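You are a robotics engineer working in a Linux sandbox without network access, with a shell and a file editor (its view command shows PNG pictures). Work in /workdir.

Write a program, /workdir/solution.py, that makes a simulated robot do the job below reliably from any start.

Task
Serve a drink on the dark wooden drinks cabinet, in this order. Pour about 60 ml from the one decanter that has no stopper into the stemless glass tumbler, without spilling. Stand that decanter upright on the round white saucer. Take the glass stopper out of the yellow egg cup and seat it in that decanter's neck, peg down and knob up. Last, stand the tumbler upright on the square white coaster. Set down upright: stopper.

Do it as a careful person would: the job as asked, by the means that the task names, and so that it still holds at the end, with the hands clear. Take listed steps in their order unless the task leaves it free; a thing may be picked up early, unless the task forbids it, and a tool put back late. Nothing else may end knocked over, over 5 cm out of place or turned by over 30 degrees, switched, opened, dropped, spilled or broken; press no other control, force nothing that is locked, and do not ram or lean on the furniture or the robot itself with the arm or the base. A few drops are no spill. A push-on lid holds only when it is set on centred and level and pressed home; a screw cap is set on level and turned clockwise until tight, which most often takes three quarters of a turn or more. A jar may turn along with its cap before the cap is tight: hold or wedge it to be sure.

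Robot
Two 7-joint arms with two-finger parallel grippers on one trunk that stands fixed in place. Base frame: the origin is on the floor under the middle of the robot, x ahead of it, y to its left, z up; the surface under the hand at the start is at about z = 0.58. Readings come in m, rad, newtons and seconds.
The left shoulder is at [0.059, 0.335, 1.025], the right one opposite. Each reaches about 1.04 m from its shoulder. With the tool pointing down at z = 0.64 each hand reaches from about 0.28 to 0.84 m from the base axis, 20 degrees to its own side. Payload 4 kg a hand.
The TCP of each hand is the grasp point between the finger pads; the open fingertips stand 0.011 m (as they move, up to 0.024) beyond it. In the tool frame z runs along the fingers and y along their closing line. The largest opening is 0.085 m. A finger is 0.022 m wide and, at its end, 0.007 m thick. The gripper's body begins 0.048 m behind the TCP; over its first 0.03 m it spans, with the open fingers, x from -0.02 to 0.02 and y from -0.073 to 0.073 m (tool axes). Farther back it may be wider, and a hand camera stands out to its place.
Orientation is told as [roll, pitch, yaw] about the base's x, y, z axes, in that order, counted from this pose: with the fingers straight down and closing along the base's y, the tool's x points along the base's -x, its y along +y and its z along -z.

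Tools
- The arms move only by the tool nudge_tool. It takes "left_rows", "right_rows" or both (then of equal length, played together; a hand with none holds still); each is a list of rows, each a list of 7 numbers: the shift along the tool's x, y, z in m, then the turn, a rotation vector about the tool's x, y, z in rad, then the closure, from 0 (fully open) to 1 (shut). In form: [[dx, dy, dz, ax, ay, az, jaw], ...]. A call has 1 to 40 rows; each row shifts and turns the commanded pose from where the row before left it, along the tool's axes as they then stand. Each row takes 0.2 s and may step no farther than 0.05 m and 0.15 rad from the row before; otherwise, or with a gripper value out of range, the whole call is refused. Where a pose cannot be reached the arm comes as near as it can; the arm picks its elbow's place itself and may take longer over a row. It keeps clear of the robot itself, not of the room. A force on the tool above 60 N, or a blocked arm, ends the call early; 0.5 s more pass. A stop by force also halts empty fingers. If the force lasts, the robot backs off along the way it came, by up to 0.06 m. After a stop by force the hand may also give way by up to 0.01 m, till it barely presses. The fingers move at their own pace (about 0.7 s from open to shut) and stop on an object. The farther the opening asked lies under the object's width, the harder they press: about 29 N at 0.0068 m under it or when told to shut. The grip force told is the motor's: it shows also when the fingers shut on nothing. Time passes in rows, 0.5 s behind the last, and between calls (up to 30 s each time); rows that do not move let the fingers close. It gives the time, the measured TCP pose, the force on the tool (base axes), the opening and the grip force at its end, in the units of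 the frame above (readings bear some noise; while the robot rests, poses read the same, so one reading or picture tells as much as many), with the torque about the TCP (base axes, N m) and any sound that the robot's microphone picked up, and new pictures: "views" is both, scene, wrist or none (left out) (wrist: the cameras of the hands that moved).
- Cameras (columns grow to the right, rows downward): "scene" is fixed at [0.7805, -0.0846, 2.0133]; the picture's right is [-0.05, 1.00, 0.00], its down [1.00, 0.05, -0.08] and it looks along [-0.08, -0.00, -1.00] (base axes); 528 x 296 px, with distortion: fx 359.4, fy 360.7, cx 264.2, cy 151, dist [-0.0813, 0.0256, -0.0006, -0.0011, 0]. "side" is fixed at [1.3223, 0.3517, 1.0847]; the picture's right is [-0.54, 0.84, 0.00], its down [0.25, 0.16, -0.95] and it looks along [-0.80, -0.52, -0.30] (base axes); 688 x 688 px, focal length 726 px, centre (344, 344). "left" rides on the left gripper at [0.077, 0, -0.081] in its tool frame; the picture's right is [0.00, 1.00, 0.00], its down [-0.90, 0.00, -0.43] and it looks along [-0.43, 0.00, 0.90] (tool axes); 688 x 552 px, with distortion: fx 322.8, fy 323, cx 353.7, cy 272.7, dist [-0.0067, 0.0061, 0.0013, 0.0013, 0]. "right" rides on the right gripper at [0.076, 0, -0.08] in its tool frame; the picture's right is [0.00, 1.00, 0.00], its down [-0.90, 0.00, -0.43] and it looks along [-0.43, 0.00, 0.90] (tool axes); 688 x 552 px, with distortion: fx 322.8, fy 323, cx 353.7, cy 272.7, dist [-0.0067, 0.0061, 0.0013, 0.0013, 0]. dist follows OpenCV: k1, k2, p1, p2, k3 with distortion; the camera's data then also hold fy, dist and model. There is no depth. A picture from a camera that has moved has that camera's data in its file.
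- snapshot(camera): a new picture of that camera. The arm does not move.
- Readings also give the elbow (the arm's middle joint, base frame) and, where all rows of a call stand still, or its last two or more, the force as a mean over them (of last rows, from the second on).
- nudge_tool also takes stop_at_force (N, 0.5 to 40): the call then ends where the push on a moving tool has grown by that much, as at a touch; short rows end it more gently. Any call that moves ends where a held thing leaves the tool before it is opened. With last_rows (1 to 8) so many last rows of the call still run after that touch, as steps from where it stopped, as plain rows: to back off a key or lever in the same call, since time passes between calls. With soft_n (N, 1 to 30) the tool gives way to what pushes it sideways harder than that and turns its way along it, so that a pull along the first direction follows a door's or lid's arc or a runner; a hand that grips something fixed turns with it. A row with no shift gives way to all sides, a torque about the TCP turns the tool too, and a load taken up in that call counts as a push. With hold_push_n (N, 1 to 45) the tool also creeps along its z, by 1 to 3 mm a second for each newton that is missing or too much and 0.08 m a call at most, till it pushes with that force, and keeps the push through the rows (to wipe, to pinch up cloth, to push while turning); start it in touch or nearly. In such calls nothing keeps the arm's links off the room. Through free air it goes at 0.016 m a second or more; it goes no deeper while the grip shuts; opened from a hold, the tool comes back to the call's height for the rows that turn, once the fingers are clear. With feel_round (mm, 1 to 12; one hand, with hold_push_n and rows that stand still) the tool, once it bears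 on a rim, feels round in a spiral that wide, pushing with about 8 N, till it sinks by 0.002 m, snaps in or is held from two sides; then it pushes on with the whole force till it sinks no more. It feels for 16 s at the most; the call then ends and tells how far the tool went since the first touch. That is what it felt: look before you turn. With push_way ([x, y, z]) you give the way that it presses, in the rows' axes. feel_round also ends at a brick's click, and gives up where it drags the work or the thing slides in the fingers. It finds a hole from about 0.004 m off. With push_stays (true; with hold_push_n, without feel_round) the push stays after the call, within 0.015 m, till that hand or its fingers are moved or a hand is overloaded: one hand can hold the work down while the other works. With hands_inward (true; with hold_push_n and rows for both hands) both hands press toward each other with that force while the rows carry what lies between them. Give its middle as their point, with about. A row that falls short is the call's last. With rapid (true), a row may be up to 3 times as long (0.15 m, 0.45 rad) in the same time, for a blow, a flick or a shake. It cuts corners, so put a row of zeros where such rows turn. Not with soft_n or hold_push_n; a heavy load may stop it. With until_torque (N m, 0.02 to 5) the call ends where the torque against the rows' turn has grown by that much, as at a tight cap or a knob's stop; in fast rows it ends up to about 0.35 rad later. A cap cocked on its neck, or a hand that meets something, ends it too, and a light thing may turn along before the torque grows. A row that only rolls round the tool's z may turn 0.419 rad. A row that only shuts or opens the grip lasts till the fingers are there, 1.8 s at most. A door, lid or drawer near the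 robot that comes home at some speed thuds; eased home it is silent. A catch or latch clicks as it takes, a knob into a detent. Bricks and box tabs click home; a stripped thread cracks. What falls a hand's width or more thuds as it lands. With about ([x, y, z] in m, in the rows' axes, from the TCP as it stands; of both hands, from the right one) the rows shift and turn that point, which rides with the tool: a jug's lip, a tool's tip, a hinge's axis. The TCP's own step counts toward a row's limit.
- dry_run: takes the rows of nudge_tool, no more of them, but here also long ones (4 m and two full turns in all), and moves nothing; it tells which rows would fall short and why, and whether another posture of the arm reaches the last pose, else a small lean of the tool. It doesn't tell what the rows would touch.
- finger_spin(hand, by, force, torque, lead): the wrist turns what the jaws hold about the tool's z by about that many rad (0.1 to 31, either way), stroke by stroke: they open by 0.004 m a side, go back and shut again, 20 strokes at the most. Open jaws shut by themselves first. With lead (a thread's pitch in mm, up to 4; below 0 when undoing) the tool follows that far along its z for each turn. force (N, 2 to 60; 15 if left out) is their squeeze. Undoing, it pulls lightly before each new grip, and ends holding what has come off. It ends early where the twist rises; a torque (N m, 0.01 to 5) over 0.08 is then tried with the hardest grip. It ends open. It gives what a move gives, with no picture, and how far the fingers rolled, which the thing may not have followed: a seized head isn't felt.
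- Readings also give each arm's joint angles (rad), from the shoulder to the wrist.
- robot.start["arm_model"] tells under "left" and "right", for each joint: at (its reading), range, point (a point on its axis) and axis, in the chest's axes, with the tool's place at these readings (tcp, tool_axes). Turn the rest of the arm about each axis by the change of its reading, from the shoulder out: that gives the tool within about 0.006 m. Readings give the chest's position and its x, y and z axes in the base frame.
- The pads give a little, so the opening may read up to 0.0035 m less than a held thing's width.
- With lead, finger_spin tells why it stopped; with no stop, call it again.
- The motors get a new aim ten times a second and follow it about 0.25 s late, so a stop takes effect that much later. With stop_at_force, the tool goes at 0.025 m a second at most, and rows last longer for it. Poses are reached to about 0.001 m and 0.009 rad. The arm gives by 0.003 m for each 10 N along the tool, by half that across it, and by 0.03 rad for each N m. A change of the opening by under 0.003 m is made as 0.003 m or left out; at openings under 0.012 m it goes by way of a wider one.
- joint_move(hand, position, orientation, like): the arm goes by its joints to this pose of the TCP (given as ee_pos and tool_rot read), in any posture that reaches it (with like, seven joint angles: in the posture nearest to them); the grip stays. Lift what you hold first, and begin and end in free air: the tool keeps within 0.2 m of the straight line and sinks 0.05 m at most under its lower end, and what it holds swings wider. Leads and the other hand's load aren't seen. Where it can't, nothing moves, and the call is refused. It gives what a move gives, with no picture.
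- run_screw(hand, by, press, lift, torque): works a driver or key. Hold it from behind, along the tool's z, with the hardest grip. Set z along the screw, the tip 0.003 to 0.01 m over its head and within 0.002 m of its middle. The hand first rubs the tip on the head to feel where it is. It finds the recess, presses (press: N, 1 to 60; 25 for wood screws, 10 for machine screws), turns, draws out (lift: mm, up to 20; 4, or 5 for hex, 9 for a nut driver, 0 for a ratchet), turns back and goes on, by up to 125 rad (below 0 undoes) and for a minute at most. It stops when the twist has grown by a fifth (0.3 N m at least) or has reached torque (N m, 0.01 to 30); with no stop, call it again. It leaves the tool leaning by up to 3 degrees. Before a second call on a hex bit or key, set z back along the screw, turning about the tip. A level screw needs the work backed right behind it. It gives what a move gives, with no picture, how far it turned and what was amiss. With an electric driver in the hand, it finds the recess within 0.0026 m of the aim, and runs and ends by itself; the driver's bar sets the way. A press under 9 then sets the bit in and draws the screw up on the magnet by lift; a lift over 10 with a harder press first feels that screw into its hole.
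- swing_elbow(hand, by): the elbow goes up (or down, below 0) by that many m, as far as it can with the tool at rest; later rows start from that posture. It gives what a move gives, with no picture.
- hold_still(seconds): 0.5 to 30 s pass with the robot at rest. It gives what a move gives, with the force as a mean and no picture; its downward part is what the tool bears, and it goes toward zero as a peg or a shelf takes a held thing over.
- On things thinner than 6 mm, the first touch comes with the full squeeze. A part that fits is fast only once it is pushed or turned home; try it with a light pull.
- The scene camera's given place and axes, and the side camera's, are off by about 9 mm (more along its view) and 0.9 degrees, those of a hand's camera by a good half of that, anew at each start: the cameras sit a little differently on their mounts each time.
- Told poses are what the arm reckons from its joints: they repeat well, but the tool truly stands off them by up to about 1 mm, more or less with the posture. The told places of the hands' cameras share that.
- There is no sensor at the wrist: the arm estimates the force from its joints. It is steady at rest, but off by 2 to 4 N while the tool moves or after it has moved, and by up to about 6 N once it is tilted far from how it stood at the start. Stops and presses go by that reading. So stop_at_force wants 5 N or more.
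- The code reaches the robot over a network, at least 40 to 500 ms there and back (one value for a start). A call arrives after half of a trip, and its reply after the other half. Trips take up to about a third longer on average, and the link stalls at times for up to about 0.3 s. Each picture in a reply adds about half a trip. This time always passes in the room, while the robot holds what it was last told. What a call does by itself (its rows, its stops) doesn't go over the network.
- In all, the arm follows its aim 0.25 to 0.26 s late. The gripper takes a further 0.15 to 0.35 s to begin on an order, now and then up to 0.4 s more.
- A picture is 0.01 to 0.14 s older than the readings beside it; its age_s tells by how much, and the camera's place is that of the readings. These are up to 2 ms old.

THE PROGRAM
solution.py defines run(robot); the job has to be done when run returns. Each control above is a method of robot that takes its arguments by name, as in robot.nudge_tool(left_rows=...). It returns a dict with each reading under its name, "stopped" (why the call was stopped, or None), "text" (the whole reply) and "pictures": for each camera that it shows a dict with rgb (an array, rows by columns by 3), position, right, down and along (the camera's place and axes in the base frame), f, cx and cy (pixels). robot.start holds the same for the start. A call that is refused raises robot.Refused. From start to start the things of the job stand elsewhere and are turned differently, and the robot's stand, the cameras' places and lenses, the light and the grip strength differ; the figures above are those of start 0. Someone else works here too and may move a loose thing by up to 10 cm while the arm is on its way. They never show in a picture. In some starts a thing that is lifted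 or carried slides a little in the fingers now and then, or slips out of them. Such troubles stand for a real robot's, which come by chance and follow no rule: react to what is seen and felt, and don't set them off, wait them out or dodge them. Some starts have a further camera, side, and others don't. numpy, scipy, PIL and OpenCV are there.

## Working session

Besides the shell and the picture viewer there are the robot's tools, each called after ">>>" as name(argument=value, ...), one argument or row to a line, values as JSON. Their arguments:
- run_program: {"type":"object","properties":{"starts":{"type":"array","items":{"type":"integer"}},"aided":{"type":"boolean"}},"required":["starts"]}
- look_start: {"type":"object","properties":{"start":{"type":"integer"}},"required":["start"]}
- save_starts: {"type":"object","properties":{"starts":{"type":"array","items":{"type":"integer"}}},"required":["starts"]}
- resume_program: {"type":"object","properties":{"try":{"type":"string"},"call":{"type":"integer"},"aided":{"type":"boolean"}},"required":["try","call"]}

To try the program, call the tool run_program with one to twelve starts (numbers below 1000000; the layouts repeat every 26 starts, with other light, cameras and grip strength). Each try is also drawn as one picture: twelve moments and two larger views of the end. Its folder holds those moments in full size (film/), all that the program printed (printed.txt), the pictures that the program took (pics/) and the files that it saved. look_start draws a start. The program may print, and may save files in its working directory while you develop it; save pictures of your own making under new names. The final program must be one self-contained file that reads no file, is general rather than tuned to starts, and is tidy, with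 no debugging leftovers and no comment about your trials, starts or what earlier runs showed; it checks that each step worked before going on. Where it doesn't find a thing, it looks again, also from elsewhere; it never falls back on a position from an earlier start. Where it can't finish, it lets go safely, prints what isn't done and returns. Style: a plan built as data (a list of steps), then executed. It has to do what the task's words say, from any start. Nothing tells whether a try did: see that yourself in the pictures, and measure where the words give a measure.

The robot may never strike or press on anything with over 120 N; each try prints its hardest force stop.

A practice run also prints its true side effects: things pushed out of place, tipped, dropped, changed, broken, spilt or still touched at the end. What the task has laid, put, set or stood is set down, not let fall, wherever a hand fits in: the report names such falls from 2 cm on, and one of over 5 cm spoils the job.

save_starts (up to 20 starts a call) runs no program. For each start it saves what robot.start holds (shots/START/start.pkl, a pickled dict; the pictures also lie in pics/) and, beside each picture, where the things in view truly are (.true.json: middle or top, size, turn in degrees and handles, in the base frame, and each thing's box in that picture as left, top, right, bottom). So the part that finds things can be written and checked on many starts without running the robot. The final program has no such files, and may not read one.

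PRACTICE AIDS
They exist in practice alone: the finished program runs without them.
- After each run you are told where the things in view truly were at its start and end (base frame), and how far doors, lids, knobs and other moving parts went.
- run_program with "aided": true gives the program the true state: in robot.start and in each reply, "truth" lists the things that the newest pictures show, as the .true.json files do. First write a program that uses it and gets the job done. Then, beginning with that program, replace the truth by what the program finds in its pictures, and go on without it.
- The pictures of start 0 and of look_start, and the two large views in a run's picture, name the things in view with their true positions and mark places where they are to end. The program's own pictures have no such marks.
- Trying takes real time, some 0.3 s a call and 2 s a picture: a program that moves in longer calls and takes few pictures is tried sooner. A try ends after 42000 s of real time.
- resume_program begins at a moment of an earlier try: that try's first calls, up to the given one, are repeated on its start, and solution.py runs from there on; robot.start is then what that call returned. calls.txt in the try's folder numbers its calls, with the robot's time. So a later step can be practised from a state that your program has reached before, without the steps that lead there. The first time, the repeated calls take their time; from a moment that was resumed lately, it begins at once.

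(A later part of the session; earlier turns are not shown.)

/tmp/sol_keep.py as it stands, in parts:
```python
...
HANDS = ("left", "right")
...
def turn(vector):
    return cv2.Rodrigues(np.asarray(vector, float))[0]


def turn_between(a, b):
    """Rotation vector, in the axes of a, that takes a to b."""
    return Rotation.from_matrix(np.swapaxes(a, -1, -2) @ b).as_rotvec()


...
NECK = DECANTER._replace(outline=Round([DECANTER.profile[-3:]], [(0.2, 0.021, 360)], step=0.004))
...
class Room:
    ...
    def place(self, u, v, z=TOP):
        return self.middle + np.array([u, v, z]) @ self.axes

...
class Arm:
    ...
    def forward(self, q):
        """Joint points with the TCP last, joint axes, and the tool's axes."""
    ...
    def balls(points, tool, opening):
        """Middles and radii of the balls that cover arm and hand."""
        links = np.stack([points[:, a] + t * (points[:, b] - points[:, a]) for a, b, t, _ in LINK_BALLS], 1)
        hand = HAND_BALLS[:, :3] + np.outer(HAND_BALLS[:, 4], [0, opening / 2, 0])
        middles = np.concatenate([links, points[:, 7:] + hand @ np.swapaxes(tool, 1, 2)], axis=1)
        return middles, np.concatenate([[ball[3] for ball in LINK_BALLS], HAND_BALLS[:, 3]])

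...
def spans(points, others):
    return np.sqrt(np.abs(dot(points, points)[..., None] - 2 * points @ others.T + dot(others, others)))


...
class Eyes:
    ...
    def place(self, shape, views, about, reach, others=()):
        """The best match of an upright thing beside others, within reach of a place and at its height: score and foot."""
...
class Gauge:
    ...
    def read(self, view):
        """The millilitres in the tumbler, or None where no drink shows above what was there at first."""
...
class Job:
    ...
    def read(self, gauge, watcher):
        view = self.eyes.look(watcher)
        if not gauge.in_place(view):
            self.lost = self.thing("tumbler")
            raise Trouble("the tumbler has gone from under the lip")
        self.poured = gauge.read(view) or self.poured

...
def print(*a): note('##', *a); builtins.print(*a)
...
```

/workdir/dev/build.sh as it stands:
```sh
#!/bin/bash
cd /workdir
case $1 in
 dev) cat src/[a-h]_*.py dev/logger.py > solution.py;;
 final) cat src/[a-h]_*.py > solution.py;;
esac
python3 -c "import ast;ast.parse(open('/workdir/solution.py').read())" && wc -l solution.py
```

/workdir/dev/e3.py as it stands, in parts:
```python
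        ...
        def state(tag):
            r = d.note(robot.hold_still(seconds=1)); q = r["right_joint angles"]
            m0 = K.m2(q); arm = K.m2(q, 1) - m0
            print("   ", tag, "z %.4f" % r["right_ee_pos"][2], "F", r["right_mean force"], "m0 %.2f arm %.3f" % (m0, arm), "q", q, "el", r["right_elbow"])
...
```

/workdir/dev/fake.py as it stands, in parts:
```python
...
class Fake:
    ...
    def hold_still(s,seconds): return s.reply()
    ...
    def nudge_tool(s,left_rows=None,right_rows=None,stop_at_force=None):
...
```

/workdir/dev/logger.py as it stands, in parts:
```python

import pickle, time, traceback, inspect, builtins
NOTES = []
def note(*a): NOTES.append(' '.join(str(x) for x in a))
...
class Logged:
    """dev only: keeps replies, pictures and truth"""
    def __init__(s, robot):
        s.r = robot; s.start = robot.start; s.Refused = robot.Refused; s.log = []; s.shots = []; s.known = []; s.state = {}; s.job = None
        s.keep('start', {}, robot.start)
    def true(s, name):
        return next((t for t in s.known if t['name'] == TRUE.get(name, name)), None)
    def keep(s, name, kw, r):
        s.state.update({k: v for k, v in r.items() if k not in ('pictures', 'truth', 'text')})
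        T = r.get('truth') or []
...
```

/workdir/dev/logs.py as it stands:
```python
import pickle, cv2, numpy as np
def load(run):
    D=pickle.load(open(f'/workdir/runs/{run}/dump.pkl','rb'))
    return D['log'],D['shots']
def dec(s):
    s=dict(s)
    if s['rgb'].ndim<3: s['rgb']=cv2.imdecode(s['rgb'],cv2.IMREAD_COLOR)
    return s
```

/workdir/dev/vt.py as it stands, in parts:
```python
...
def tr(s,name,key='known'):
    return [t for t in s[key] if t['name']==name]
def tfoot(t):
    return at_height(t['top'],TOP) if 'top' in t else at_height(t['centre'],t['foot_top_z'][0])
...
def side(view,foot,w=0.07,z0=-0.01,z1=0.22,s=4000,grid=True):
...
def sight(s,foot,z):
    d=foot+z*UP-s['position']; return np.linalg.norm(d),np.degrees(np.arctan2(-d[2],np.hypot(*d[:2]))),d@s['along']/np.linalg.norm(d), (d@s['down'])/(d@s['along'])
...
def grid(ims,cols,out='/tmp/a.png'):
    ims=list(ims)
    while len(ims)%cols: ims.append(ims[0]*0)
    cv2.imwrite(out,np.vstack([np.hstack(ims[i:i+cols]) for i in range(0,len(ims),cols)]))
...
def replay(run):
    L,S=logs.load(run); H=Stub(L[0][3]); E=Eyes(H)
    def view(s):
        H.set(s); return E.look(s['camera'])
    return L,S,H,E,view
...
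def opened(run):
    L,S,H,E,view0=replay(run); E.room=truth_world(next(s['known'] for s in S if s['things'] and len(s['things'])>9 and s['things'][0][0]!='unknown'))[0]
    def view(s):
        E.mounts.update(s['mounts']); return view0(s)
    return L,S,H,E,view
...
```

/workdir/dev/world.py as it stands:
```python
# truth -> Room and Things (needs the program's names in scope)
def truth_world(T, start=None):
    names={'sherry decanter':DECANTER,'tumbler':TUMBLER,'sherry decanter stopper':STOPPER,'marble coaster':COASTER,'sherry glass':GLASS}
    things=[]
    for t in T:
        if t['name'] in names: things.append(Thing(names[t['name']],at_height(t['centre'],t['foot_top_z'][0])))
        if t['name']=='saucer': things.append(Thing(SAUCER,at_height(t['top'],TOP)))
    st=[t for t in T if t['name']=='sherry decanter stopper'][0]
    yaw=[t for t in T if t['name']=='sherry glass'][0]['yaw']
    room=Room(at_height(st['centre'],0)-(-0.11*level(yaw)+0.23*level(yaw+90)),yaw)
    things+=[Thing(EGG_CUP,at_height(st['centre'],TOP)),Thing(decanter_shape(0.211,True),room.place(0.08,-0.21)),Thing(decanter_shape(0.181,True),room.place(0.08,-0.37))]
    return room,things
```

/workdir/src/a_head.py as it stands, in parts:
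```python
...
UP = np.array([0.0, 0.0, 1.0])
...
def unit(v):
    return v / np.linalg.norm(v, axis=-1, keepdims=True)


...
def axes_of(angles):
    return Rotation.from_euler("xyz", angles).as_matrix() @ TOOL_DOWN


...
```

View /tmp/a.png

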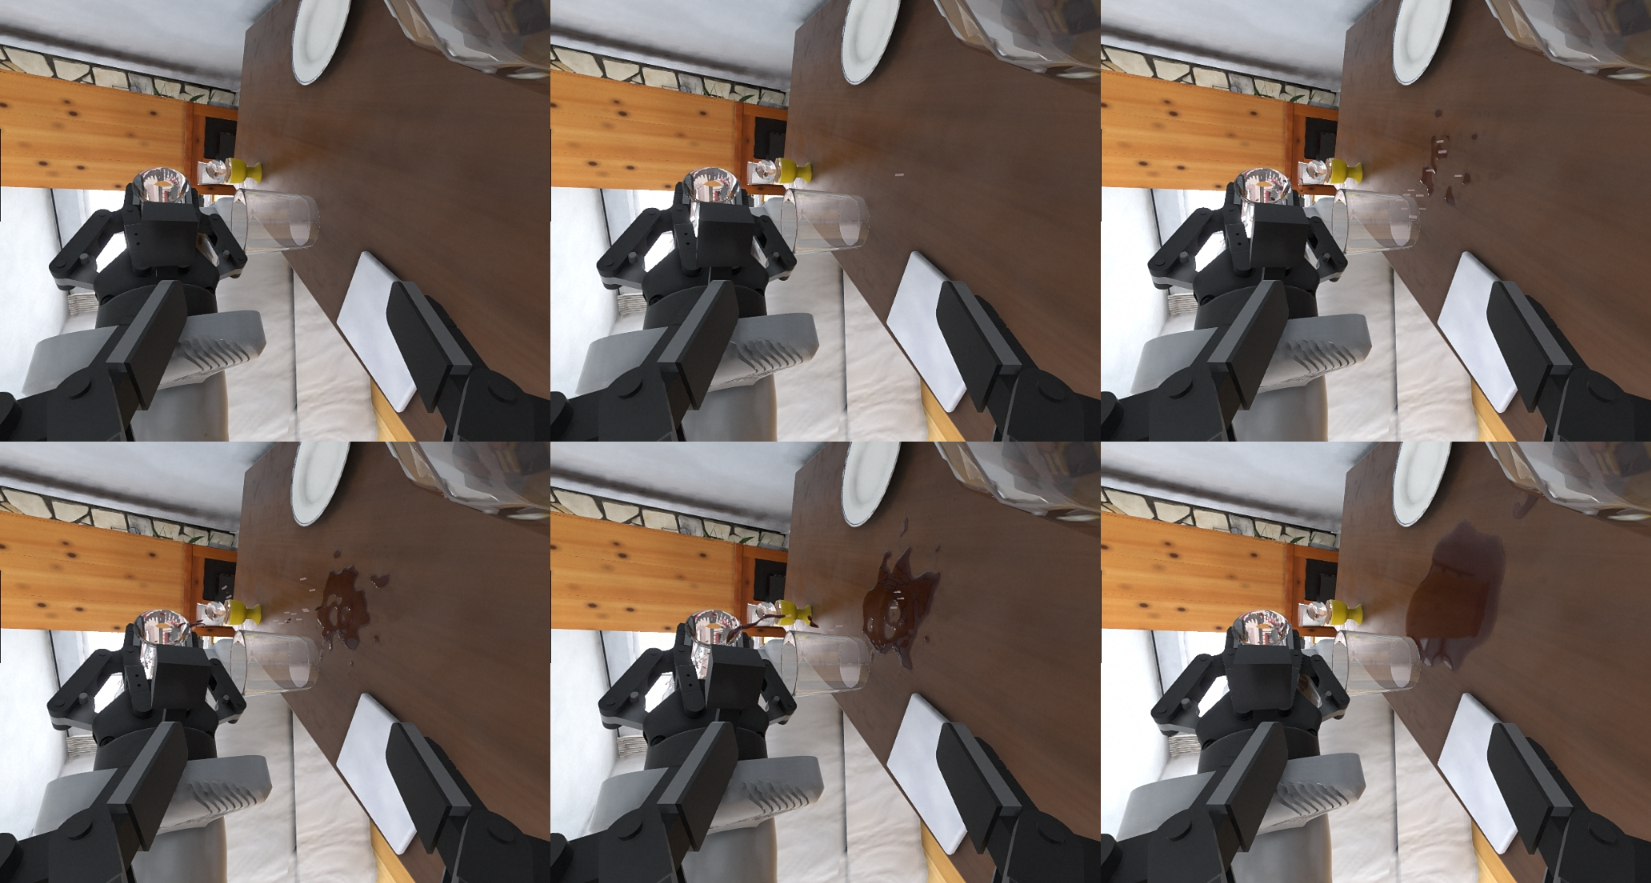

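```bash
cd /workdir && sed -n 392,399p runs/011_start27/calls.txt; head -3 runs/011_start27/calls.txt; cat src/a_head.py > solution.py; cat >> solution.py <<'E'
def run(robot):
    r = robot.hold_still(seconds=0.5)
    print(r['left_gripper_width'], r['left_ee_pos'])
    p, R = np.array(r['left_ee_pos']), axes_of(r['left_tool_rot'])
    robot.nudge_tool(left_rows=[[*map(float, 0.008 * UP @ R), 0, 0, 0, 1.0]] * 12)
    ahead = unit(R[:, 2] * [1, 1, 0]) @ R
    s = -np.sign(r['left_joint angles'][6])
    robot.nudge_tool(left_rows=[[0, 0, 0, *map(float, s * 0.07 * ahead), 1.0]] * 32)
    robot.hold_still(seconds=4)
    robot.snapshot(camera='right')
E
```

```text
392 775.9 s snapshot
393 776.4 s snapshot
394 777.9 s nudge_tool
395 781.3 s nudge_tool
396 783.3 s nudge_tool
397 795.9 s joint_move
398 797.2 s hold_still
399 797.5 s snapshot
1 1.3 s hold_still
2 1.6 s snapshot
3 10.7 s joint_move
```

>>> resume_program(
  try="011_start27",
  call=396,
)

```text
start 27: the program ran to its end; ended at 797 s after 5 calls; force stops 0; side effects: tumbler tipped; spilled 62 ml or g; tumbler is still touched; something was spilt; picture: runs/013_start27/film.png
truly, at the start (base frame, m): sherry decanter middle [0.89, 0.044, 0.681], turned -53.0 degrees; tumbler middle [0.615, -0.08, 0.626], turned 36.0 degrees; saucer top [0.68, -0.252, 0.585], turned 12.0 degrees; sherry decanter stopper middle [0.751, 0.03, 0.651], turned -46.0 degrees; marble coaster middle [0.484, -0.315, 0.584], turned 31.0 degrees; brandy decanter stopper middle [0.573, -0.417, 0.801], turned -45.0 degrees; port decanter stopper middle [0.46, -0.53, 0.771], turned -45.0 degrees; brandy decanter middle [0.573, -0.417, 0.686], turned -45.0 degrees; sherry glass middle [0.408, -0.21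, 0.635], turned -45.0 degrees; port decanter middle [0.46, -0.53, 0.671], turned -45.0 degrees; sherry glass middle [0.309, -0.408, 0.635], turned -45.0 degrees
truly, at the end (base frame, m): sherry decanter middle [0.681, -0.253, 0.689], turned -86.0 degrees; tumbler middle [0.634, -0.072, 0.763], turned -175.0 degrees; saucer top [0.68, -0.252, 0.585], turned 12.0 degrees; sherry decanter stopper middle [0.681, -0.256, 0.799], turned -66.0 degrees; marble coaster middle [0.484, -0.315, 0.584], turned 31.0 degrees; sherry glass middle [0.408, -0.21, 0.635], turned -45.0 degrees; egg cup middle [0.749, 0.028, 0.611], turned -45.0 degrees; brandy decanter stopper middle [0.573, -0.417, 0.801], turned -45.0 degrees; blue-rimmed saucer middle [0.68, -0.252, 0.589], turned 12.0 degrees; brandy decanter middle [0.573, -0.417, 0.686], turned -45.0 degrees; sherry glass middle [0.811, 0.193, 0.635], turned -45.0 degrees; port decanter stopper middle [0.46, -0.53, 0.771], turned -45.0 degrees; sherry glass middle [0.309, -0.408, 0.635], turned -45.0 degrees; port decanter middle [0.46, -0.53, 0.671], turned -45.0 degrees
truly, parts that move: left glass slider slides from 0 (shut) to 360 (open) mm: 0 at the start, 0 to 0 on the way, 0 at the end; right glass slider slides from 0 (shut) to 360 (open) mm: 0 at the start, 0 to 0 on the way, 0 at the end
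0.0772 [0.6143, -0.0784, 0.6513]
```

```bash
cd /workdir && dev/build.sh dev && cat > /tmp/t4.py <<'E'
exec(open('/workdir/dev/vt.py').read())
for run,a,b,h in (('011_start26',47,56,'right'),('011_start27',45,54,'right'),('011_start30',42,51,'left')):
    L,S=logs.load(run)
    for i in range(a,b):
        n,tag,kw,r=L[i]
        if h+'_ee_pos' in r and n=='nudge_tool':
            rows=np.array(kw.get(h+'_rows')); T=[t for t in r.get('truth') or [] if t['name']=='sherry decanter']
            print(run[-2:],i,tag[:18],len(rows),r[h+'_ee_pos'],r[h+'_ft_force'],r[h+'_wrist_torque'],T and (T[0]['centre'],T[0]['tilt']))
# refusals
for run,i,h in (('011_start30',375,'right'),('011_start27',273,'right')):
    L,S=logs.load(run); st={}
    for k in range(i+3):
        st.update(L[k][3])
        if k>=i-4 and L[k][0]=='joint_move' or k==i: print(run,k,L[k][0],L[k][1][:30],[ (st[x+'_joint angles'],st[x+'_ee_pos'],st[x+'_elbow']) for x in HANDS])
E
python3 /tmp/t4.py
```

```text
1791 solution.py
26 47 touch/take/ready_t 12 [0.9661, -0.0725, 0.7521] [-1.6, 1.0, 2.1] [-0.43, 0.3, -0.36] ([0.967, -0.073, 0.681], 0)
26 48 grip/take/ready_to 1 [0.9661, -0.0735, 0.752] [0.8, 1.6, 1.7] [-0.53, 0.08, -0.36] ([0.967, -0.073, 0.681], 0)
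26 52 glide/carry/pour/_ 19 [0.8805, -0.0959, 0.756] [4.4, 1.4, -1.3] [-0.29, -0.27, -0.35] ([0.901, -0.086, 0.689], 19)
26 53 glide/carry/pour/_ 11 [0.8808, -0.0998, 0.8858] [-0.4, 0.5, -12.5] [-0.34, 0.12, -0.26] ([0.881, -0.099, 0.815], 4)
26 54 glide/carry/pour/_ 2 [0.8791, -0.0981, 0.8886] [-0.8, -0.4, -11.4] [-0.22, 0.17, -0.17] ([0.881, -0.097, 0.817], 3)
26 55 glide/carry/pour/_ 16 [0.6762, -0.0469, 0.8869] [-0.6, -1.3, -10.7] [-0.31, 0.13, -0.11] ([0.679, -0.045, 0.812], 1)
27 45 touch/take/ready_t 13 [0.89, 0.0462, 0.7514] [-2.9, 4.9, 1.6] [-0.1, 0.17, -0.24] ([0.89, 0.044, 0.681], 0)
27 46 grip/take/ready_to 1 [0.8899, 0.0458, 0.7512] [-3.6, 4.1, 2.3] [-0.02, 0.49, -0.02] ([0.89, 0.044, 0.681], 0)
27 50 glide/carry/pour/_ 19 [0.8311, -0.0207, 0.7523] [-1.9, 9.2, -1.4] [0.26, 0.09, -0.22] ([0.852, -0.002, 0.688], 27)
27 51 glide/carry/pour/_ 11 [0.8314, -0.0214, 0.8878] [-2.4, 5.0, -11.8] [0.08, -0.17, -0.28] ([0.827, -0.028, 0.817], 6)
27 52 glide/carry/pour/_ 2 [0.8316, -0.0224, 0.8878] [-2.3, 4.5, -11.1] [-0.02, -0.08, -0.21] ([0.827, -0.028, 0.816], 6)
27 53 glide/carry/pour/_ 17 [0.6405, -0.1105, 0.8864] [-3.0, 5.9, -11.4] [0.01, -0.2, -0.28] ([0.636, -0.116, 0.815], 6)
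30 42 touch/take/ready_t 13 [0.7657, 0.6291, 0.7507] [2.3, -0.7, 1.5] [-0.21, 0.02, 0.31] ([0.767, 0.628, 0.681], 0)
30 43 grip/take/ready_to 1 [0.7668, 0.6279, 0.7506] [4.3, -1.2, 1.8] [-0.35, -0.01, 0.26] ([0.767, 0.628, 0.681], 0)
30 48 glide/carry/pour/_ 2 [0.7655, 0.6282, 0.7508] [5.6, -0.3, -2.2] [-0.42, -0.18, 0.27] ([0.766, 0.628, 0.681], 0)
30 49 glide/carry/pour/_ 11 [0.7676, 0.628, 0.8886] [2.8, -0.9, -9.7] [-0.23, -0.01, 0.35] ([0.767, 0.626, 0.808], 1)
30 50 glide/carry/pour/_ 29 [0.5093, 0.3376, 0.8845] [3.2, 0.2, -10.4] [-0.39, 0.01, 0.35] ([0.508, 0.336, 0.808], 1)
011_start30 371 joint_move swing/travel/watch/seek [([0.089, 0.962, -0.246, 1.436, -1.592, -0.881, 1.014], [0.7775, 0.3735, 0.8536], [0.4029, 0.3051, 1.2669]), ([1.354, 1.079, 0.576, 1.197, -0.002, 0.192, 0.489], [0.5425, 0.3428, 0.8562], [0.1472, 0.0321, 1.2199])]
011_start30 375 snapshot seek [([0.089, 0.962, -0.246, 1.435, -1.592, -0.881, 1.014], [0.7775, 0.3735, 0.8536], [0.4029, 0.3051, 1.2669]), ([1.354, 1.079, 0.576, 1.197, 0.0, 0.192, 0.489], [0.5423, 0.3429, 0.8565], [0.1457, 0.0319, 1.2201])]
011_start30 376 joint_move swing/travel/watch/put/move/fr [([0.089, 0.962, -0.246, 1.436, -1.592, -0.881, 1.014], [0.7775, 0.3735, 0.8536], [0.4029, 0.3051, 1.2669]), ([1.014, 1.339, 0.005, 1.73, 0.239, -1.257, 1.433], [0.3847, 0.3221, 0.7341], [0.281, 0.015, 1.122])]
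011_start27 273 joint_move swing/travel/watch/put/move/st [([0.415, 1.19, 0.009, 1.422, -0.014, -0.171, 0.007], [0.7468, 0.0318, 0.673], [0.42, 0.1769, 1.1809]), ([-1.155, 1.033, -0.618, 2.018, 1.805, -0.815, -0.272], [0.5603, -0.3769, 0.8977], [0.1989, -0.662, 1.2429])]
011_start27 274 joint_move swing/travel/watch/put/move/st [([0.415, 1.19, 0.009, 1.422, -0.014, -0.171, 0.007], [0.7468, 0.0319, 0.673], [0.42, 0.1769, 1.1809]), ([-1.784, 1.028, -0.567, 2.166, 2.182, -1.155, -0.288], [0.3755, -0.4857, 0.9609], [-0.0221, -0.6791, 1.245])]
011_start27 275 joint_move swing/travel/watch/put/move/st [([0.415, 1.19, 0.009, 1.422, -0.014, -0.171, 0.007], [0.7468, 0.0319, 0.6729], [0.42, 0.1769, 1.1809]), ([-1.784, 1.028, -0.567, 2.164, 2.182, -1.155, -0.288], [0.3754, -0.4855, 0.9609], [-0.0221, -0.6791, 1.245])]
```

```bash
cd /workdir && cat > dev/replay.py <<'E'
# replays a logged try with the program that made it; calls that are not in the log were refused
import sys, pickle, numpy as np
sys.path.insert(0,'/workdir/dev'); import logs
name=sys.argv[1]; L,S=logs.load(name)
src=open(f'/workdir/runs/{name}/solution.py').read().split('\nimport pickle, time')[0]; exec(src)
class Again:
    class Refused(Exception): pass
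    def __init__(s): s.i=0; s.start=s.reply(); s.state=dict(s.start); s.out=[]
    def reply(s):
        r=dict(L[s.i][3]); r['pictures']={x['camera']:logs.dec(x) for x in S if x['call']==s.i}; s.i+=1; return r
    def __getattr__(s,n):
        def f(**kw):
            if s.i>=len(L): raise SystemExit
            m,_,k,_=L[s.i]
            if n=='joint_move' and (m!=n or np.abs(np.array(k['like'])-kw['like']).max()>0.02):
                s.out.append((s.i,kw,{h:s.state[h+'_joint angles'] for h in HANDS})); print('REFUSED',s.i,kw['hand'],np.round(kw['like'],2)); pickle.dump(s.out,open(f'/tmp/ref_{name}.pkl','wb')); raise s.Refused('no way')
            assert m==n,(s.i,m,n)
            r=s.reply(); s.state.update(r); return r
        return f
run(Again())
E
export OMP_NUM_THREADS=1; (timeout 500 python3 dev/replay.py 011_start27 2>&1 | tail -12 > /tmp/r27 & timeout 500 python3 dev/replay.py 011_start30 2>&1 | tail -16 > /tmp/r30; wait); cat /tmp/r27 /tmp/r30
```

```text
stand the decanter on the saucer: the saucer is not to be seen in its place
stand the decanter on the saucer: the saucer is not to be seen in its place
REFUSED 275 right [-1.78  1.41 -0.45  1.97  2.31 -1.28 -0.14]
seat the stopper in the decanter: joint_move was refused: no way
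seat the stopper in the decanter: the stopper did not come to rest where it should
seat the stopper in the decanter: the decanter is off its place
done, with about 57 ml in the tumbler
stand the decanter on the saucer: the decanter is off its place
seat the stopper in the decanter: the stopper did not come to rest where it should
seat the stopper in the decanter: the stopper did not come to rest where it should
seat the stopper in the decanter: the stopper did not come to rest where it should
seat the stopper in the decanter: the decanter is off its place
REFUSED 376 right [ 1.2   1.62  0.    0.82 -0.96 -1.33  0.57]
seat the stopper in the decanter: joint_move was refused: no way
REFUSED 376 right [ 1.2   1.62  0.    0.82 -0.96 -1.33  0.57]
seat the stopper in the decanter: joint_move was refused: no way
REFUSED 376 right [ 1.38  1.64  0.48  0.84 -1.39 -1.11  0.47]
seat the stopper in the decanter: joint_move was refused: no way
REFUSED 376 right [ 1.38  1.64  0.48  0.83  1.75  1.11 -2.67]
seat the stopper in the decanter: joint_move was refused: no way
not done: seat the stopper in the decanter; stand the tumbler on the coaster; take the hands clear
```

```bash
cd /workdir && cat > /tmp/t5.py <<'E'
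exec(open('/workdir/dev/vt.py').read())
np.set_printoptions(precision=3,suppress=True,linewidth=170)
def report(H,h,q0,q1,qo):
    A=H.arms[h]; B=H.arms[HANDS[h=='left']]
    q=np.linspace(q0,q1,11); P,_,T=A.forward(q); M,r=A.balls(P,T,0.085)
    Po,_,To=B.forward(np.array([qo])); Mo,ro=B.balls(Po,To,0.085)
    gap=(spans(M,Mo[0])-ro-r[:,None]).min(axis=(1,2))
    line=P[:,7]-np.linspace(P[0,7],P[-1,7],11)
    return gap.min(),gap[-1],P[:,3],P[:,5],P[:,7],np.linalg.norm(line,axis=1).max(),min(P[0,7,2],P[-1,7,2])-P[:,7,2].min()
for run in ('011_start27','011_start30'):
    L,S,H,E,view=replay(run)
    for i,kw,qs in pickle.load(open(f'/tmp/ref_{run}.pkl','rb')):
        h=kw['hand']; g,ge,el,wr,tcp,off,sink=report(H,h,qs[h],kw['like'],qs[HANDS[h=='left']])
        print(run,'gap %.3f end %.3f off %.3f sink %.3f'%(g,ge,off,sink),'elbow',el[0],el[-1],'wrist',wr[0],wr[-1],'tcp',tcp[0],tcp[-1])
# accepted moves for comparison
rows=[]
for run in ('011_start26','011_start27','011_start30'):
    L,S,H,E,view=replay(run); st=dict(L[0][3])
    for n,tag,kw,r in L[1:]:
        if n=='joint_move':
            h=kw['hand']; g,ge,el,wr,tcp,off,sink=report(H,h,st[h+'_joint angles'],kw['like'],st[HANDS[h=='left']+'_joint angles'])
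            rows.append((g,off,sink,*el[-1]*[1,1 if h=='left' else -1,1],kw['like'][1],wr[-1,2],tcp[-1,2]))
        st.update(r)
R=np.array(rows); print(len(R)); print(R.min(0)); print(R.max(0)); print(R[np.argsort(R[:,5])[:12]])
print(H.arms['right'].low,H.arms['right'].high)
E
python3 /tmp/t5.py
```

```text
011_start27 gap 0.526 end 0.546 off 0.008 sink 0.000 elbow [-0.022 -0.679  1.245] [-0.034 -0.734  1.095] wrist [ 0.128 -0.671  0.969] [ 0.112 -0.683  0.821] tcp [ 0.375 -0.485  0.961] [ 0.356 -0.5    0.877]
011_start30 gap 0.062 end 0.078 off 0.164 sink 0.000 elbow [0.146 0.032 1.22 ] [0.217 0.06  1.006] wrist [0.344 0.213 1.055] [0.285 0.252 0.767] tcp [0.542 0.343 0.857] [0.58  0.329 0.823]
011_start30 gap 0.062 end 0.078 off 0.164 sink 0.000 elbow [0.146 0.032 1.22 ] [0.217 0.06  1.006] wrist [0.344 0.213 1.055] [0.285 0.252 0.767] tcp [0.542 0.343 0.857] [0.58  0.329 0.823]
011_start30 gap 0.062 end 0.078 off 0.133 sink 0.000 elbow [0.146 0.032 1.22 ] [0.147 0.08  0.991] wrist [0.344 0.213 1.055] [0.285 0.252 0.767] tcp [0.542 0.343 0.857] [0.58  0.329 0.823]
011_start30 gap 0.062 end 0.078 off 0.114 sink 0.062 elbow [0.146 0.032 1.22 ] [0.147 0.08  0.991] wrist [0.344 0.213 1.055] [0.285 0.252 0.767] tcp [0.542 0.343 0.857] [0.58  0.329 0.823]
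246
[ 0.038  0.     0.    -0.087 -0.05   0.991  0.073  0.692  0.604]
[0.526 0.217 0.094 0.48  0.688 1.445 1.665 1.443 1.354]
[[ 0.073  0.055  0.002  0.447  0.492  0.991  1.665  0.891  0.785]
 [ 0.152  0.014  0.     0.478  0.369  1.001  1.627  0.692  0.667]
 [ 0.059  0.037  0.     0.473  0.412  1.016  1.602  0.787  0.76 ]
 [ 0.091  0.011  0.     0.428  0.126  1.03   1.548  0.787  0.76 ]
 [ 0.121  0.029  0.     0.48   0.359  1.041  1.546  0.98   0.811]
 [ 0.061  0.027  0.002  0.393  0.586  1.054  1.516  1.07   0.957]
 [ 0.054  0.036  0.     0.447  0.174  1.076  1.461  0.917  0.64 ]
 [ 0.115  0.006  0.     0.475  0.301  1.091  1.414  0.779  0.765]
 [ 0.131  0.006  0.     0.456  0.213  1.103  1.383  0.819  0.705]
 [ 0.071  0.022  0.     0.433  0.153  1.109  1.357  1.054  0.856]
 [ 0.062  0.03   0.     0.472  0.333  1.112  1.376  1.026  0.874]
 [ 0.062  0.064  0.014  0.283 -0.014  1.12   1.344  0.806  0.734]]
[-3.054 -2.199 -3.054  0.035 -3.054 -2.042 -3.054] [3.054 2.199 3.054 2.531 3.054 2.042 3.054]
```

```bash
cd /workdir && cat >> /tmp/t5.py <<'E'
print('----')
out=[]
for run in ('008_start0','008_start2','008_start3','008_start7','009_start0','010_start0','011_start26','011_start27','011_start30'):
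    try: L,S,H,E,view=replay(run)
    except Exception as e: continue
    for n,tag,kw,r in L[1:]:
        if n=='joint_move':
            h=kw['hand']; P=H.arms[h].forward(np.array([r[h+'_joint angles']]))[0][0]*[1,1 if h=='left' else -1,1]
            out.append((*P[3],*P[5],*P[7],*kw['like'][4:]))
R=np.array(out); print(len(R)); k=R[(R[:,3]<0.36)&(R[:,5]<1.0)]; print(k[np.argsort(k[:,5])][:25])
E
python3 /tmp/t5.py | sed -n '/----/,$p'; python3 -c "
import cv2,glob,numpy as np
a=cv2.imread(sorted(glob.glob('/workdir/runs/011_start27/film/*.png'))[7]); b=cv2.imread('/workdir/start0/pics/000_side.png'); print(a.shape)
cv2.imwrite('/tmp/a.png',np.hstack([cv2.resize(a,None,fx=600/a.shape[0],fy=600/a.shape[0]),cv2.resize(b,(600,600))]))"
```

```text
----
415
[[ 0.387  0.076  1.098  0.346  0.099  0.787  0.584 -0.092  0.736  0.003 -1.551 -0.001]
 [ 0.281 -0.015  1.121  0.289 -0.037  0.808  0.384 -0.321  0.733  0.245 -1.265  1.437]
 [ 0.472  0.383  1.093  0.341  0.476  0.823  0.422  0.207  0.692  1.474 -1.605  1.663]
 [ 0.311  0.011  1.136  0.354 -0.064  0.834  0.621 -0.182  0.73  -0.583 -0.994  0.159]
 [ 0.072 -0.054  1.196  0.076 -0.108  0.886  0.325 -0.197  0.726 -1.298 -0.969  1.474]
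 [ 0.394  0.146  1.203  0.359  0.128  0.891  0.651  0.167  0.796 -0.7   -1.381  0.119]
 [ 0.263  0.005  1.198  0.317  0.054  0.892  0.599  0.122  0.786 -1.079 -1.01  -0.144]
 [ 0.359  0.062  1.151  0.313 -0.119  0.898  0.531  0.046  0.754  1.619  1.626 -2.015]
 [ 0.381  0.102  1.172  0.332 -0.083  0.922  0.33  -0.179  0.628  1.298  0.359  0.243]
 [ 0.385  0.069  1.085  0.271 -0.175  0.924  0.572 -0.224  0.872  2.647  1.724 -2.135]
 [ 0.127 -0.026  1.239  0.123 -0.03   0.925  0.342 -0.222  0.82  -0.684 -1.222  0.005]
 [ 0.342  0.076  1.206  0.215 -0.016  0.933  0.435  0.028  0.719 -1.292 -1.328  0.709]
 [ 0.262  0.002  1.195  0.141 -0.125  0.934  0.426 -0.192  0.831 -1.066 -1.542  0.499]
 [ 0.36   0.098  1.208  0.267 -0.027  0.935  0.532 -0.15   0.832 -0.591 -1.374  0.528]
 [ 0.358  0.096  1.208  0.267 -0.029  0.935  0.533 -0.15   0.832 -0.591 -1.374  0.528]
 [ 0.329  0.067  1.213  0.193  0.01   0.936  0.45  -0.129  0.832 -0.62  -1.565  0.39 ]
 [ 0.329  0.067  1.213  0.193  0.009  0.936  0.45  -0.129  0.833 -0.62  -1.564  0.39 ]
 [ 0.329  0.067  1.213  0.192  0.009  0.936  0.449 -0.129  0.833 -0.62  -1.564  0.39 ]
 [ 0.329  0.067  1.213  0.192  0.008  0.936  0.45  -0.128  0.832 -0.62  -1.565  0.39 ]
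 [ 0.184 -0.043  1.176  0.244 -0.237  0.936  0.527 -0.31   0.833  1.78   0.948 -2.404]
 [ 0.187 -0.042  1.176  0.245 -0.237  0.936  0.527 -0.309  0.832  1.78   0.948 -2.405]
 [ 0.278 -0.008  1.149  0.245 -0.237  0.937  0.527 -0.31   0.832  2.118  1.266 -2.266]
 [ 0.277 -0.01   1.145  0.242 -0.243  0.938  0.524 -0.319  0.833  2.116  1.256 -2.253]
 [ 0.253  0.626  1.253  0.265  0.649  0.94   0.376  0.423  0.76  -0.978  0.997 -2.   ]
 [ 0.327  0.066  1.214  0.333 -0.092  0.942  0.342 -0.257  0.68   0.816 -0.041 -0.893]]
(400, 640, 3)
```

View /tmp/a.png

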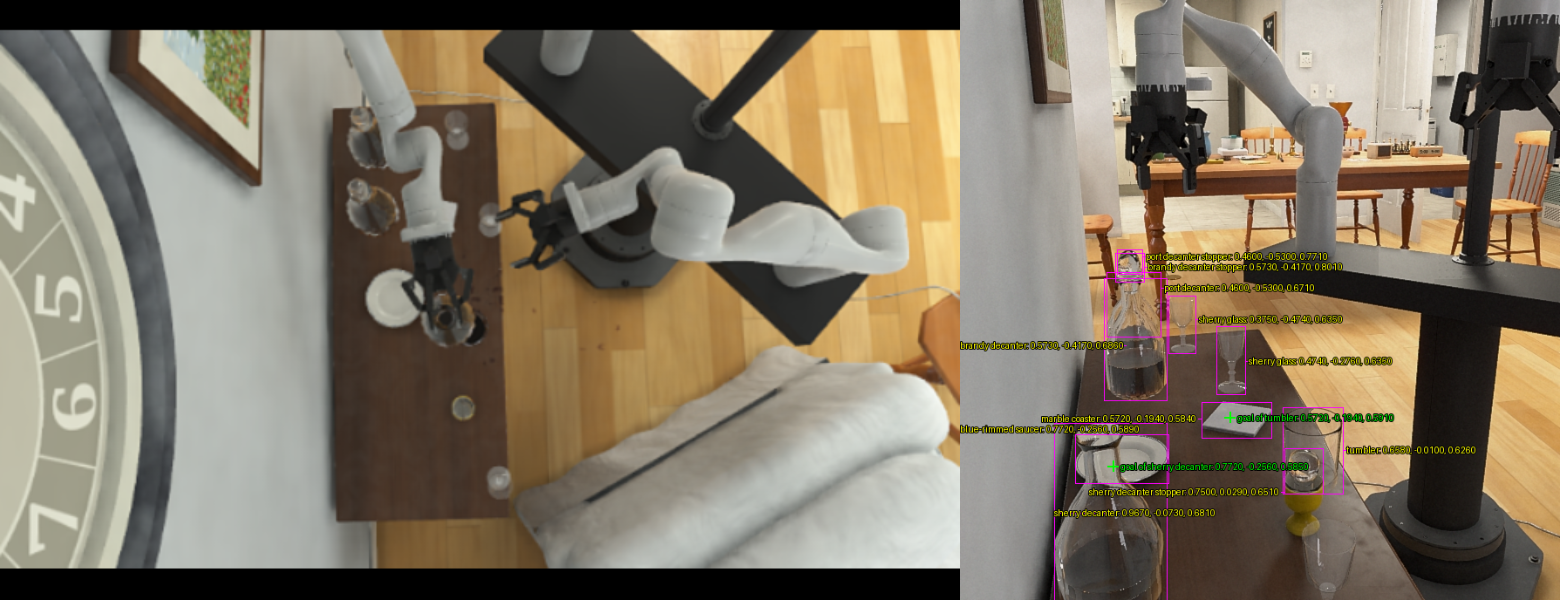

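```bash
cd /workdir && cat > /tmp/t6.py <<'E'
exec(open('/workdir/dev/vt.py').read())
np.set_printoptions(precision=1,suppress=True,linewidth=170)
for run in ('011_start26','011_start27','011_start30'):
    L,S=logs.load(run); st=dict(L[0][3])
    for i,(n,tag,kw,r) in enumerate(L):
        if n=='nudge_tool' and ('put/' in tag+'/' or 'land' in tag) and 'carry' not in tag and 'let_go' not in tag:
            h='left' if 'left_rows' in kw else 'right'; p,R=np.array(st[h+'_ee_pos']),axes_of(st[h+'_tool_rot'])
            for row in kw[h+'_rows']: p=p+R@row[:3]; R=R@turn(row[3:6])
            p1,R1=np.array(r[h+'_ee_pos']),axes_of(r[h+'_tool_rot'])
            s=[s for s in S if s['call']<i][-1]
            if s['hold']:
                f=s['hold'][2]
                print(run[-2:],i,tag[:16],s['hold'][1][:4],'tcp err',1000*(p1-p),'rot mrad',1000*R@turn_between(R,R1),'foot err',1000*(p1+R1@f-p-R@f)[:2],r[h+'_ft_force'])
        st.update(r)
E
python3 /tmp/t6.py | head -70
```

```text
26 131 glide/put/move/s deca tcp err [ 0.2 -1.   0.7] rot mrad [-1.3 -3.9  2. ] foot err [ 0.8 -1.2] [-2.2, 1.4, -11.6]
26 135 glide/put/move/s deca tcp err [ 0.3 -0.2 -0.3] rot mrad [-2.8 -1.   0.2] foot err [ 0.4 -0.7] [-1.4, 1.1, -10.7]
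26 139 glide/put/move/s deca tcp err [-0.2  0.2  0.3] rot mrad [-3.2 -2.9  1.6] foot err [ 0.4 -0.4] [-2.0, 1.7, -10.4]
26 140 touch/lower/land deca tcp err [-0.2  0.   3.9] rot mrad [ 2.3 -2.4 -3.8] foot err [0.3 0.4] [-1.9, 1.8, -7.3]
27 242 glide/put/move/s deca tcp err [ 0.3  0.1 -1.2] rot mrad [1.2 2.5 0.9] foot err [-0.1  0.3] [-1.3, 3.8, -7.9]
27 246 glide/put/move/s deca tcp err [-0.   0.3  0.3] rot mrad [ 0.9 -1.   1.8] foot err [0.1 0.5] [-0.1, 4.8, -8.4]
27 250 glide/put/move/s deca tcp err [-0.1 -0.1  0.4] rot mrad [ 0.   0.4 -0. ] foot err [-0.1 -0.1] [-1.1, 4.0, -8.7]
27 251 touch/lower/land deca tcp err [ 0.2 -0.1 16.2] rot mrad [0.5 2.6 3. ] foot err [-0.2 -0. ] [-1.5, 4.0, -5.6]
27 282 glide/put/move/s stop tcp err [-1.1  0.   0.1] rot mrad [ 2.5  0.4 -0. ] foot err [-1.2  0.2] [-1.8, -0.9, 0.6]
27 286 glide/put/move/s stop tcp err [ 0.5 -0.7 -1.8] rot mrad [-1.3  4.9 -1. ] foot err [ 0.2 -0.8] [-0.3, 0.8, 0.5]
27 290 glide/put/move/s stop tcp err [-0.5  0.5  0.5] rot mrad [-4.9  1.5 -2.4] foot err [-0.6  0.2] [-2.3, -0.3, -0.2]
27 291 touch/lower/land stop tcp err [ 0.  -0.1 40.6] rot mrad [-4.9  1.5  0. ] foot err [-0.1 -0.4] [-2.4, 0.6, 1.3]
27 292 touch/lower/land stop tcp err [ 0.2 -0.1 40.5] rot mrad [-3.7  1.7  1.7] foot err [ 0.1 -0.3] [-2.2, 0.5, 1.6]
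27 293 glide/land/put/m stop tcp err [-0.2  0.6 -0.8] rot mrad [ 2.9 -3.4  0.3] foot err [0.  0.8] [-0.9, 0.2, -0.7]
27 294 glide/land/put/m stop tcp err [-1.  -0.2 -0.2] rot mrad [ 1.5 -4.8  0. ] foot err [-0.7 -0.1] [-1.4, 0.6, -3.1]
27 347 glide/put/move/s stop tcp err [-0.5 -0.2  0.5] rot mrad [-3.   2.4  0. ] foot err [-0.6 -0.4] [-1.9, 0.0, -0.4]
27 351 glide/put/move/s stop tcp err [ 0.3  0.3 -1.3] rot mrad [ 3.2 -0.1 -1.9] foot err [0.3 0.5] [-2.7, -1.2, -0.4]
27 355 glide/put/move/s stop tcp err [-0.2  0.1  0.5] rot mrad [-3.3 -6.9  0.5] foot err [ 0.2 -0.1] [-2.5, -1.3, -1.3]
27 356 touch/lower/land stop tcp err [-0.1  0.  39.5] rot mrad [-3.5 -7.1 -0. ] foot err [ 0.3 -0.1] [-1.4, 0.0, -0.5]
27 357 touch/lower/land stop tcp err [-0.2 -0.3 24.8] rot mrad [ 3.9 -1.7  0.3] foot err [-0.1 -0. ] [-2.5, -0.2, 1.7]
27 358 touch/lower/land stop tcp err [-0.3 -0.1 24.8] rot mrad [ 2.5 -3.2  0.3] foot err [-0.1  0.1] [-1.0, -0.2, 1.3]
27 359 glide/land/put/m stop tcp err [-0.   0.8  0.5] rot mrad [-2.7  4.6 -0.8] foot err [-0.3  0.7] [-0.9, 0.7, -1.5]
27 360 touch/lower/land stop tcp err [-1.9  0.  24.9] rot mrad [-4.   3.2  1. ] foot err [-2.1 -0.2] [-1.8, -0.6, 0.3]
27 361 touch/lower/land stop tcp err [-1.8 -0.1 24.9] rot mrad [-4.   3.2  1. ] foot err [-2.  -0.3] [-1.8, -0.4, 1.2]
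27 362 glide/land/put/m stop tcp err [ 0.3 -0.2 -0.2] rot mrad [ 3.9 -1.7  0.8] foot err [0.4 0.1] [-1.8, -0.8, -2.4]
27 363 touch/lower/land stop tcp err [ 0.5 -2.2 27.8] rot mrad [ 3.5  0.  -1.3] foot err [ 0.5 -2. ] [-2.5, 0.3, 1.1]
27 364 touch/lower/land stop tcp err [ 0.3 -2.6 24.8] rot mrad [ 1.7  0.4 -3.6] foot err [ 0.3 -2.5] [-2.8, -2.0, 2.0]
27 365 touch/lower/land stop tcp err [ 1.2 -1.3 24.7] rot mrad [ 1.7  0.4 -3.6] foot err [ 1.2 -1.2] [-1.4, -2.6, 1.3]
27 366 glide/land/put/m stop tcp err [-0.  -0.3  0. ] rot mrad [ 3.9 -1.8  2.6] foot err [ 0.1 -0.1] [-2.6, 0.6, -2.5]
27 367 touch/lower/land stop tcp err [ 1.8  0.2 28.8] rot mrad [ 2.8 -0.7 -1.3] foot err [1.8 0.4] [-2.5, -1.5, -0.9]
27 368 touch/lower/land stop tcp err [ 1.3 -0.5 25. ] rot mrad [ 2.8 -0.7 -1.3] foot err [ 1.3 -0.3] [-2.4, 0.0, 1.4]
27 369 touch/lower/land stop tcp err [ 1.3 -0.6 25. ] rot mrad [ 2.8 -0.7 -1.3] foot err [ 1.3 -0.4] [-2.2, 0.5, 1.4]
27 370 glide/land/put/m stop tcp err [ 0.5  0.9 -0.8] rot mrad [-3.1  6.4  1.2] foot err [0.1 0.7] [-2.3, -0.7, -2.1]
27 371 touch/lower/land stop tcp err [ 1.4  1.3 25.1] rot mrad [-3.8  5.7 -0. ] foot err [1.1 1.1] [-1.8, -0.8, 0.5]
27 372 touch/lower/land stop tcp err [ 1.2  1.4 25.1] rot mrad [-3.8  5.7 -0. ] foot err [0.9 1.2] [-1.3, -1.2, 1.9]
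27 373 glide/land/put/m stop tcp err [-0.9  0.  -0.3] rot mrad [-3.5 -7.1 -0.2] foot err [-0.5 -0.1] [-1.5, -0.6, -2.0]
27 374 touch/lower/land stop tcp err [-0.9  2.  26.2] rot mrad [-3.5 -7.1 -0. ] foot err [-0.5  1.8] [-2.4, 0.1, 0.6]
27 375 touch/lower/land stop tcp err [-0.5  0.5 13.3] rot mrad [ 2.8 -0.7  1. ] foot err [-0.5  0.6] [-2.7, 0.6, 2.3]
27 403 glide/put/move/s tumb tcp err [ 0.3 -0.  -0.1] rot mrad [-2.4  4.1  0.9] foot err [ 0.  -0.2] [-2.4, 2.0, -3.6]
27 407 glide/put/move/s tumb tcp err [-0.1  0.1 -0.5] rot mrad [ -0.9 -10.   -0.4] foot err [0.6 0. ] [-3.7, 2.3, -3.2]
27 411 glide/put/move/s tumb tcp err [0.8 0.2 1.1] rot mrad [-3.3  2.7 -0.8] foot err [ 0.6 -0. ] [-2.5, 2.2, -2.6]
27 412 touch/lower/land tumb tcp err [ 0.1  0.  12.9] rot mrad [ 3.7  8.2 -2.2] foot err [-0.5  0.3] [-3.6, 1.5, -1.5]
30 134 glide/put/move/s deca tcp err [ 0.3 -0.1  0. ] rot mrad [0.1 0.1 2. ] foot err [ 0.3 -0.1] [2.3, -1.1, -9.7]
30 138 glide/put/move/s deca tcp err [0.1 0.  0.3] rot mrad [-2.2  3.5 -3.2] foot err [-0.5 -0.4] [2.8, -0.2, -9.3]
30 142 glide/put/move/s deca tcp err [0.  0.4 0.1] rot mrad [-1.8 -4.4 -1.9] foot err [0.8 0.1] [2.3, 0.2, -10.6]
30 143 touch/lower/land deca tcp err [ 0.5  0.8 15.4] rot mrad [ 3.6  1.8 -0.2] foot err [0.2 1.4] [2.2, 0.5, -7.1]
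30 172 glide/put/move/s deca tcp err [ 0.1 -0.4  0.2] rot mrad [ 1.5 -1.5  0.1] foot err [ 0.4 -0.1] [2.5, -1.4, -10.7]
30 176 glide/put/move/s deca tcp err [-0.1  0.3  0.2] rot mrad [-3.9  0.   1.5] foot err [-0.1 -0.3] [3.1, 0.7, -9.6]
30 180 glide/put/move/s deca tcp err [-0.4 -0.3  0.1] rot mrad [ 1.7 -4.5  0.1] foot err [ 0.3 -0. ] [2.1, -0.7, -9.7]
30 181 touch/lower/land deca tcp err [-0.6  0.1 16.4] rot mrad [-2.2 -0.9  1.3] foot err [-0.5 -0.3] [1.7, 0.0, -6.8]
30 230 glide/put/move/s stop tcp err [-0.5  0.6  0.3] rot mrad [ 0.  -4.3 -2.8] foot err [-0.2  0.6] [2.4, 1.0, -0.6]
30 234 glide/put/move/s stop tcp err [-0.4  0.2  0.2] rot mrad [3.6 2.9 0. ] foot err [-0.6  0.4] [2.3, -0.2, -0.6]
30 235 touch/lower/land stop tcp err [-0.   0.4 39.4] rot mrad [ 2.8  2.1 -1.7] foot err [-0.1  0.5] [2.1, 0.1, 2.5]
30 236 touch/lower/land stop tcp err [ 0.1  0.3 39.3] rot mrad [ 2.8  2.1 -1.7] foot err [-0.   0.4] [2.1, 0.6, 2.8]
30 237 glide/land/put/m stop tcp err [-0.2 -1.  -0.5] rot mrad [-8.1  5.2  0.6] foot err [-0.5 -1.5] [2.5, -1.2, 0.8]
30 238 glide/land/put/m stop tcp err [-0.1  1.   0.8] rot mrad [-4.2 -2.3  0.8] foot err [0.  0.8] [1.7, -0.3, 0.2]
30 267 glide/put/move/s stop tcp err [-0.3  0.   0.1] rot mrad [ 2.  -1.6 -1.7] foot err [-0.2  0.1] [1.7, -0.2, 0.9]
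30 271 glide/put/move/s stop tcp err [ 0.5  0.4 -0.3] rot mrad [-2.5  2.9 -0.9] foot err [0.3 0.2] [1.7, 0.6, 1.2]
30 275 glide/put/move/s stop tcp err [ 0.2 -0.3  0. ] rot mrad [ 3.5 -6.8  0. ] foot err [ 0.6 -0.1] [1.9, -0.3, 1.5]
30 276 touch/lower/land stop tcp err [ 0.1 -0.3 40.3] rot mrad [ 3.5 -6.8  0. ] foot err [ 0.5 -0.1] [2.2, -0.1, 2.1]
30 277 touch/lower/land stop tcp err [ 0.2 -0.2 40.3] rot mrad [-0.2 -0.6 -1.5] foot err [ 0.3 -0.2] [2.6, -0.6, 2.0]
30 278 glide/land/put/m stop tcp err [-0.1 -0.6 -0.2] rot mrad [-1.7 -0.6  0.3] foot err [-0.1 -0.7] [2.6, -0.8, 0.6]
30 279 glide/land/put/m stop tcp err [-0.4 -0.2  0.4] rot mrad [-1.  -1.3 -0. ] foot err [-0.3 -0.2] [0.9, -0.9, -1.5]
30 308 glide/put/move/s stop tcp err [-0.4 -0.5 -0.6] rot mrad [-1.  -1.3 -0. ] foot err [-0.4 -0.6] [2.4, 0.4, 1.7]
30 312 glide/put/move/s stop tcp err [-0.4  0.6 -0.3] rot mrad [ 7.3 -2.2  0.3] foot err [-0.2  1. ] [2.8, 0.0, 2.0]
30 316 glide/put/move/s stop tcp err [ 0.7 -0.2  1.1] rot mrad [-6.3  6.3 -0.1] foot err [ 0.3 -0.5] [1.5, -0.6, 0.7]
30 317 touch/lower/land stop tcp err [ 0.6 -0.3 41.8] rot mrad [-4.9  4.8 -0. ] foot err [ 0.3 -0.5] [1.1, -0.6, 1.9]
30 318 touch/lower/land stop tcp err [ 0.6 -0.4 41.8] rot mrad [-4.9  4.8 -0. ] foot err [ 0.3 -0.6] [1.2, -0.2, 1.8]
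30 319 glide/land/put/m stop tcp err [-0.  -0.4  0.3] rot mrad [-1.  -1.1  0.3] foot err [ 0.  -0.4] [0.5, 0.0, -0.9]
30 320 glide/land/put/m stop tcp err [-0.3  0.8 -0.6] rot mrad [-1.9 -1.9 -0.7] foot err [-0.2  0.7] [1.3, 0.2, -0.5]
```

```bash
cd /workdir && cat > /tmp/t7.py <<'E'
exec(open('/workdir/dev/vt.py').read())
np.set_printoptions(precision=1,suppress=True,linewidth=170)
# refine the decanter's outline on upright views with known truth
data=[]
for run in ('011_start26','011_start27','011_start30'):
    L,S,H,E,view=opened(run)
    for s in S:
        if s['camera'] in HANDS and s['tag'].startswith('take/ready') or ('survey' in s['tag'] and s['camera'] in HANDS):
            t=tr(s,'sherry decanter')
            if not t: continue
            s['mounts']=next(x['mounts'] for x in S if x['tag'].startswith('take'))
            v=view(s); f=tfoot(t[0]); d=sight(s,f,0.19)
            if d[0]<0.42 and d[2]>0.8:
                v.mounts=dict(v.mounts); data.append((v,f,d)); print(run,s['call'],s['camera'],np.round(d,2))
ims=[]
for v,f,d in data[:12]:
    f=E.place.__func__(type('X',(),{'room':type('R',(),{'inside':staticmethod(lambda p:np.ones(len(p)))})})(),NECK,[v],f,0.003)[1] if 0 else f
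    ims.append(side(v,f,w=0.03,z0=0.14,z1=0.22,s=6000))
grid(ims,4)
E
python3 /tmp/t7.py
```

```text
011_start26 40 left [ 0.3 15.1  1.  -0. ]
011_start26 41 right [ 0.2 38.7  1.  -0.1]
011_start26 44 left [ 0.3 15.1  1.  -0. ]
011_start26 45 right [ 0.1 45.7  1.   0. ]
011_start27 6 left [ 0.4 35.7  0.9 -0.5]
011_start27 15 left [ 0.4 33.   0.9  0.2]
011_start27 38 left [ 0.3 15.1  1.  -0. ]
011_start27 39 right [ 0.2 22.9  1.  -0.1]
011_start27 42 left [ 0.3 15.1  1.  -0. ]
011_start27 43 right [ 0.1 29.2  1.  -0. ]
011_start30 6 left [ 0.4 35.7  0.8 -0.3]
011_start30 15 left [ 0.3 54.   0.8 -0.7]
011_start30 37 left [ 0.2 22.7  1.  -0.1]
011_start30 40 left [ 0.1 28.7  1.  -0. ]
```

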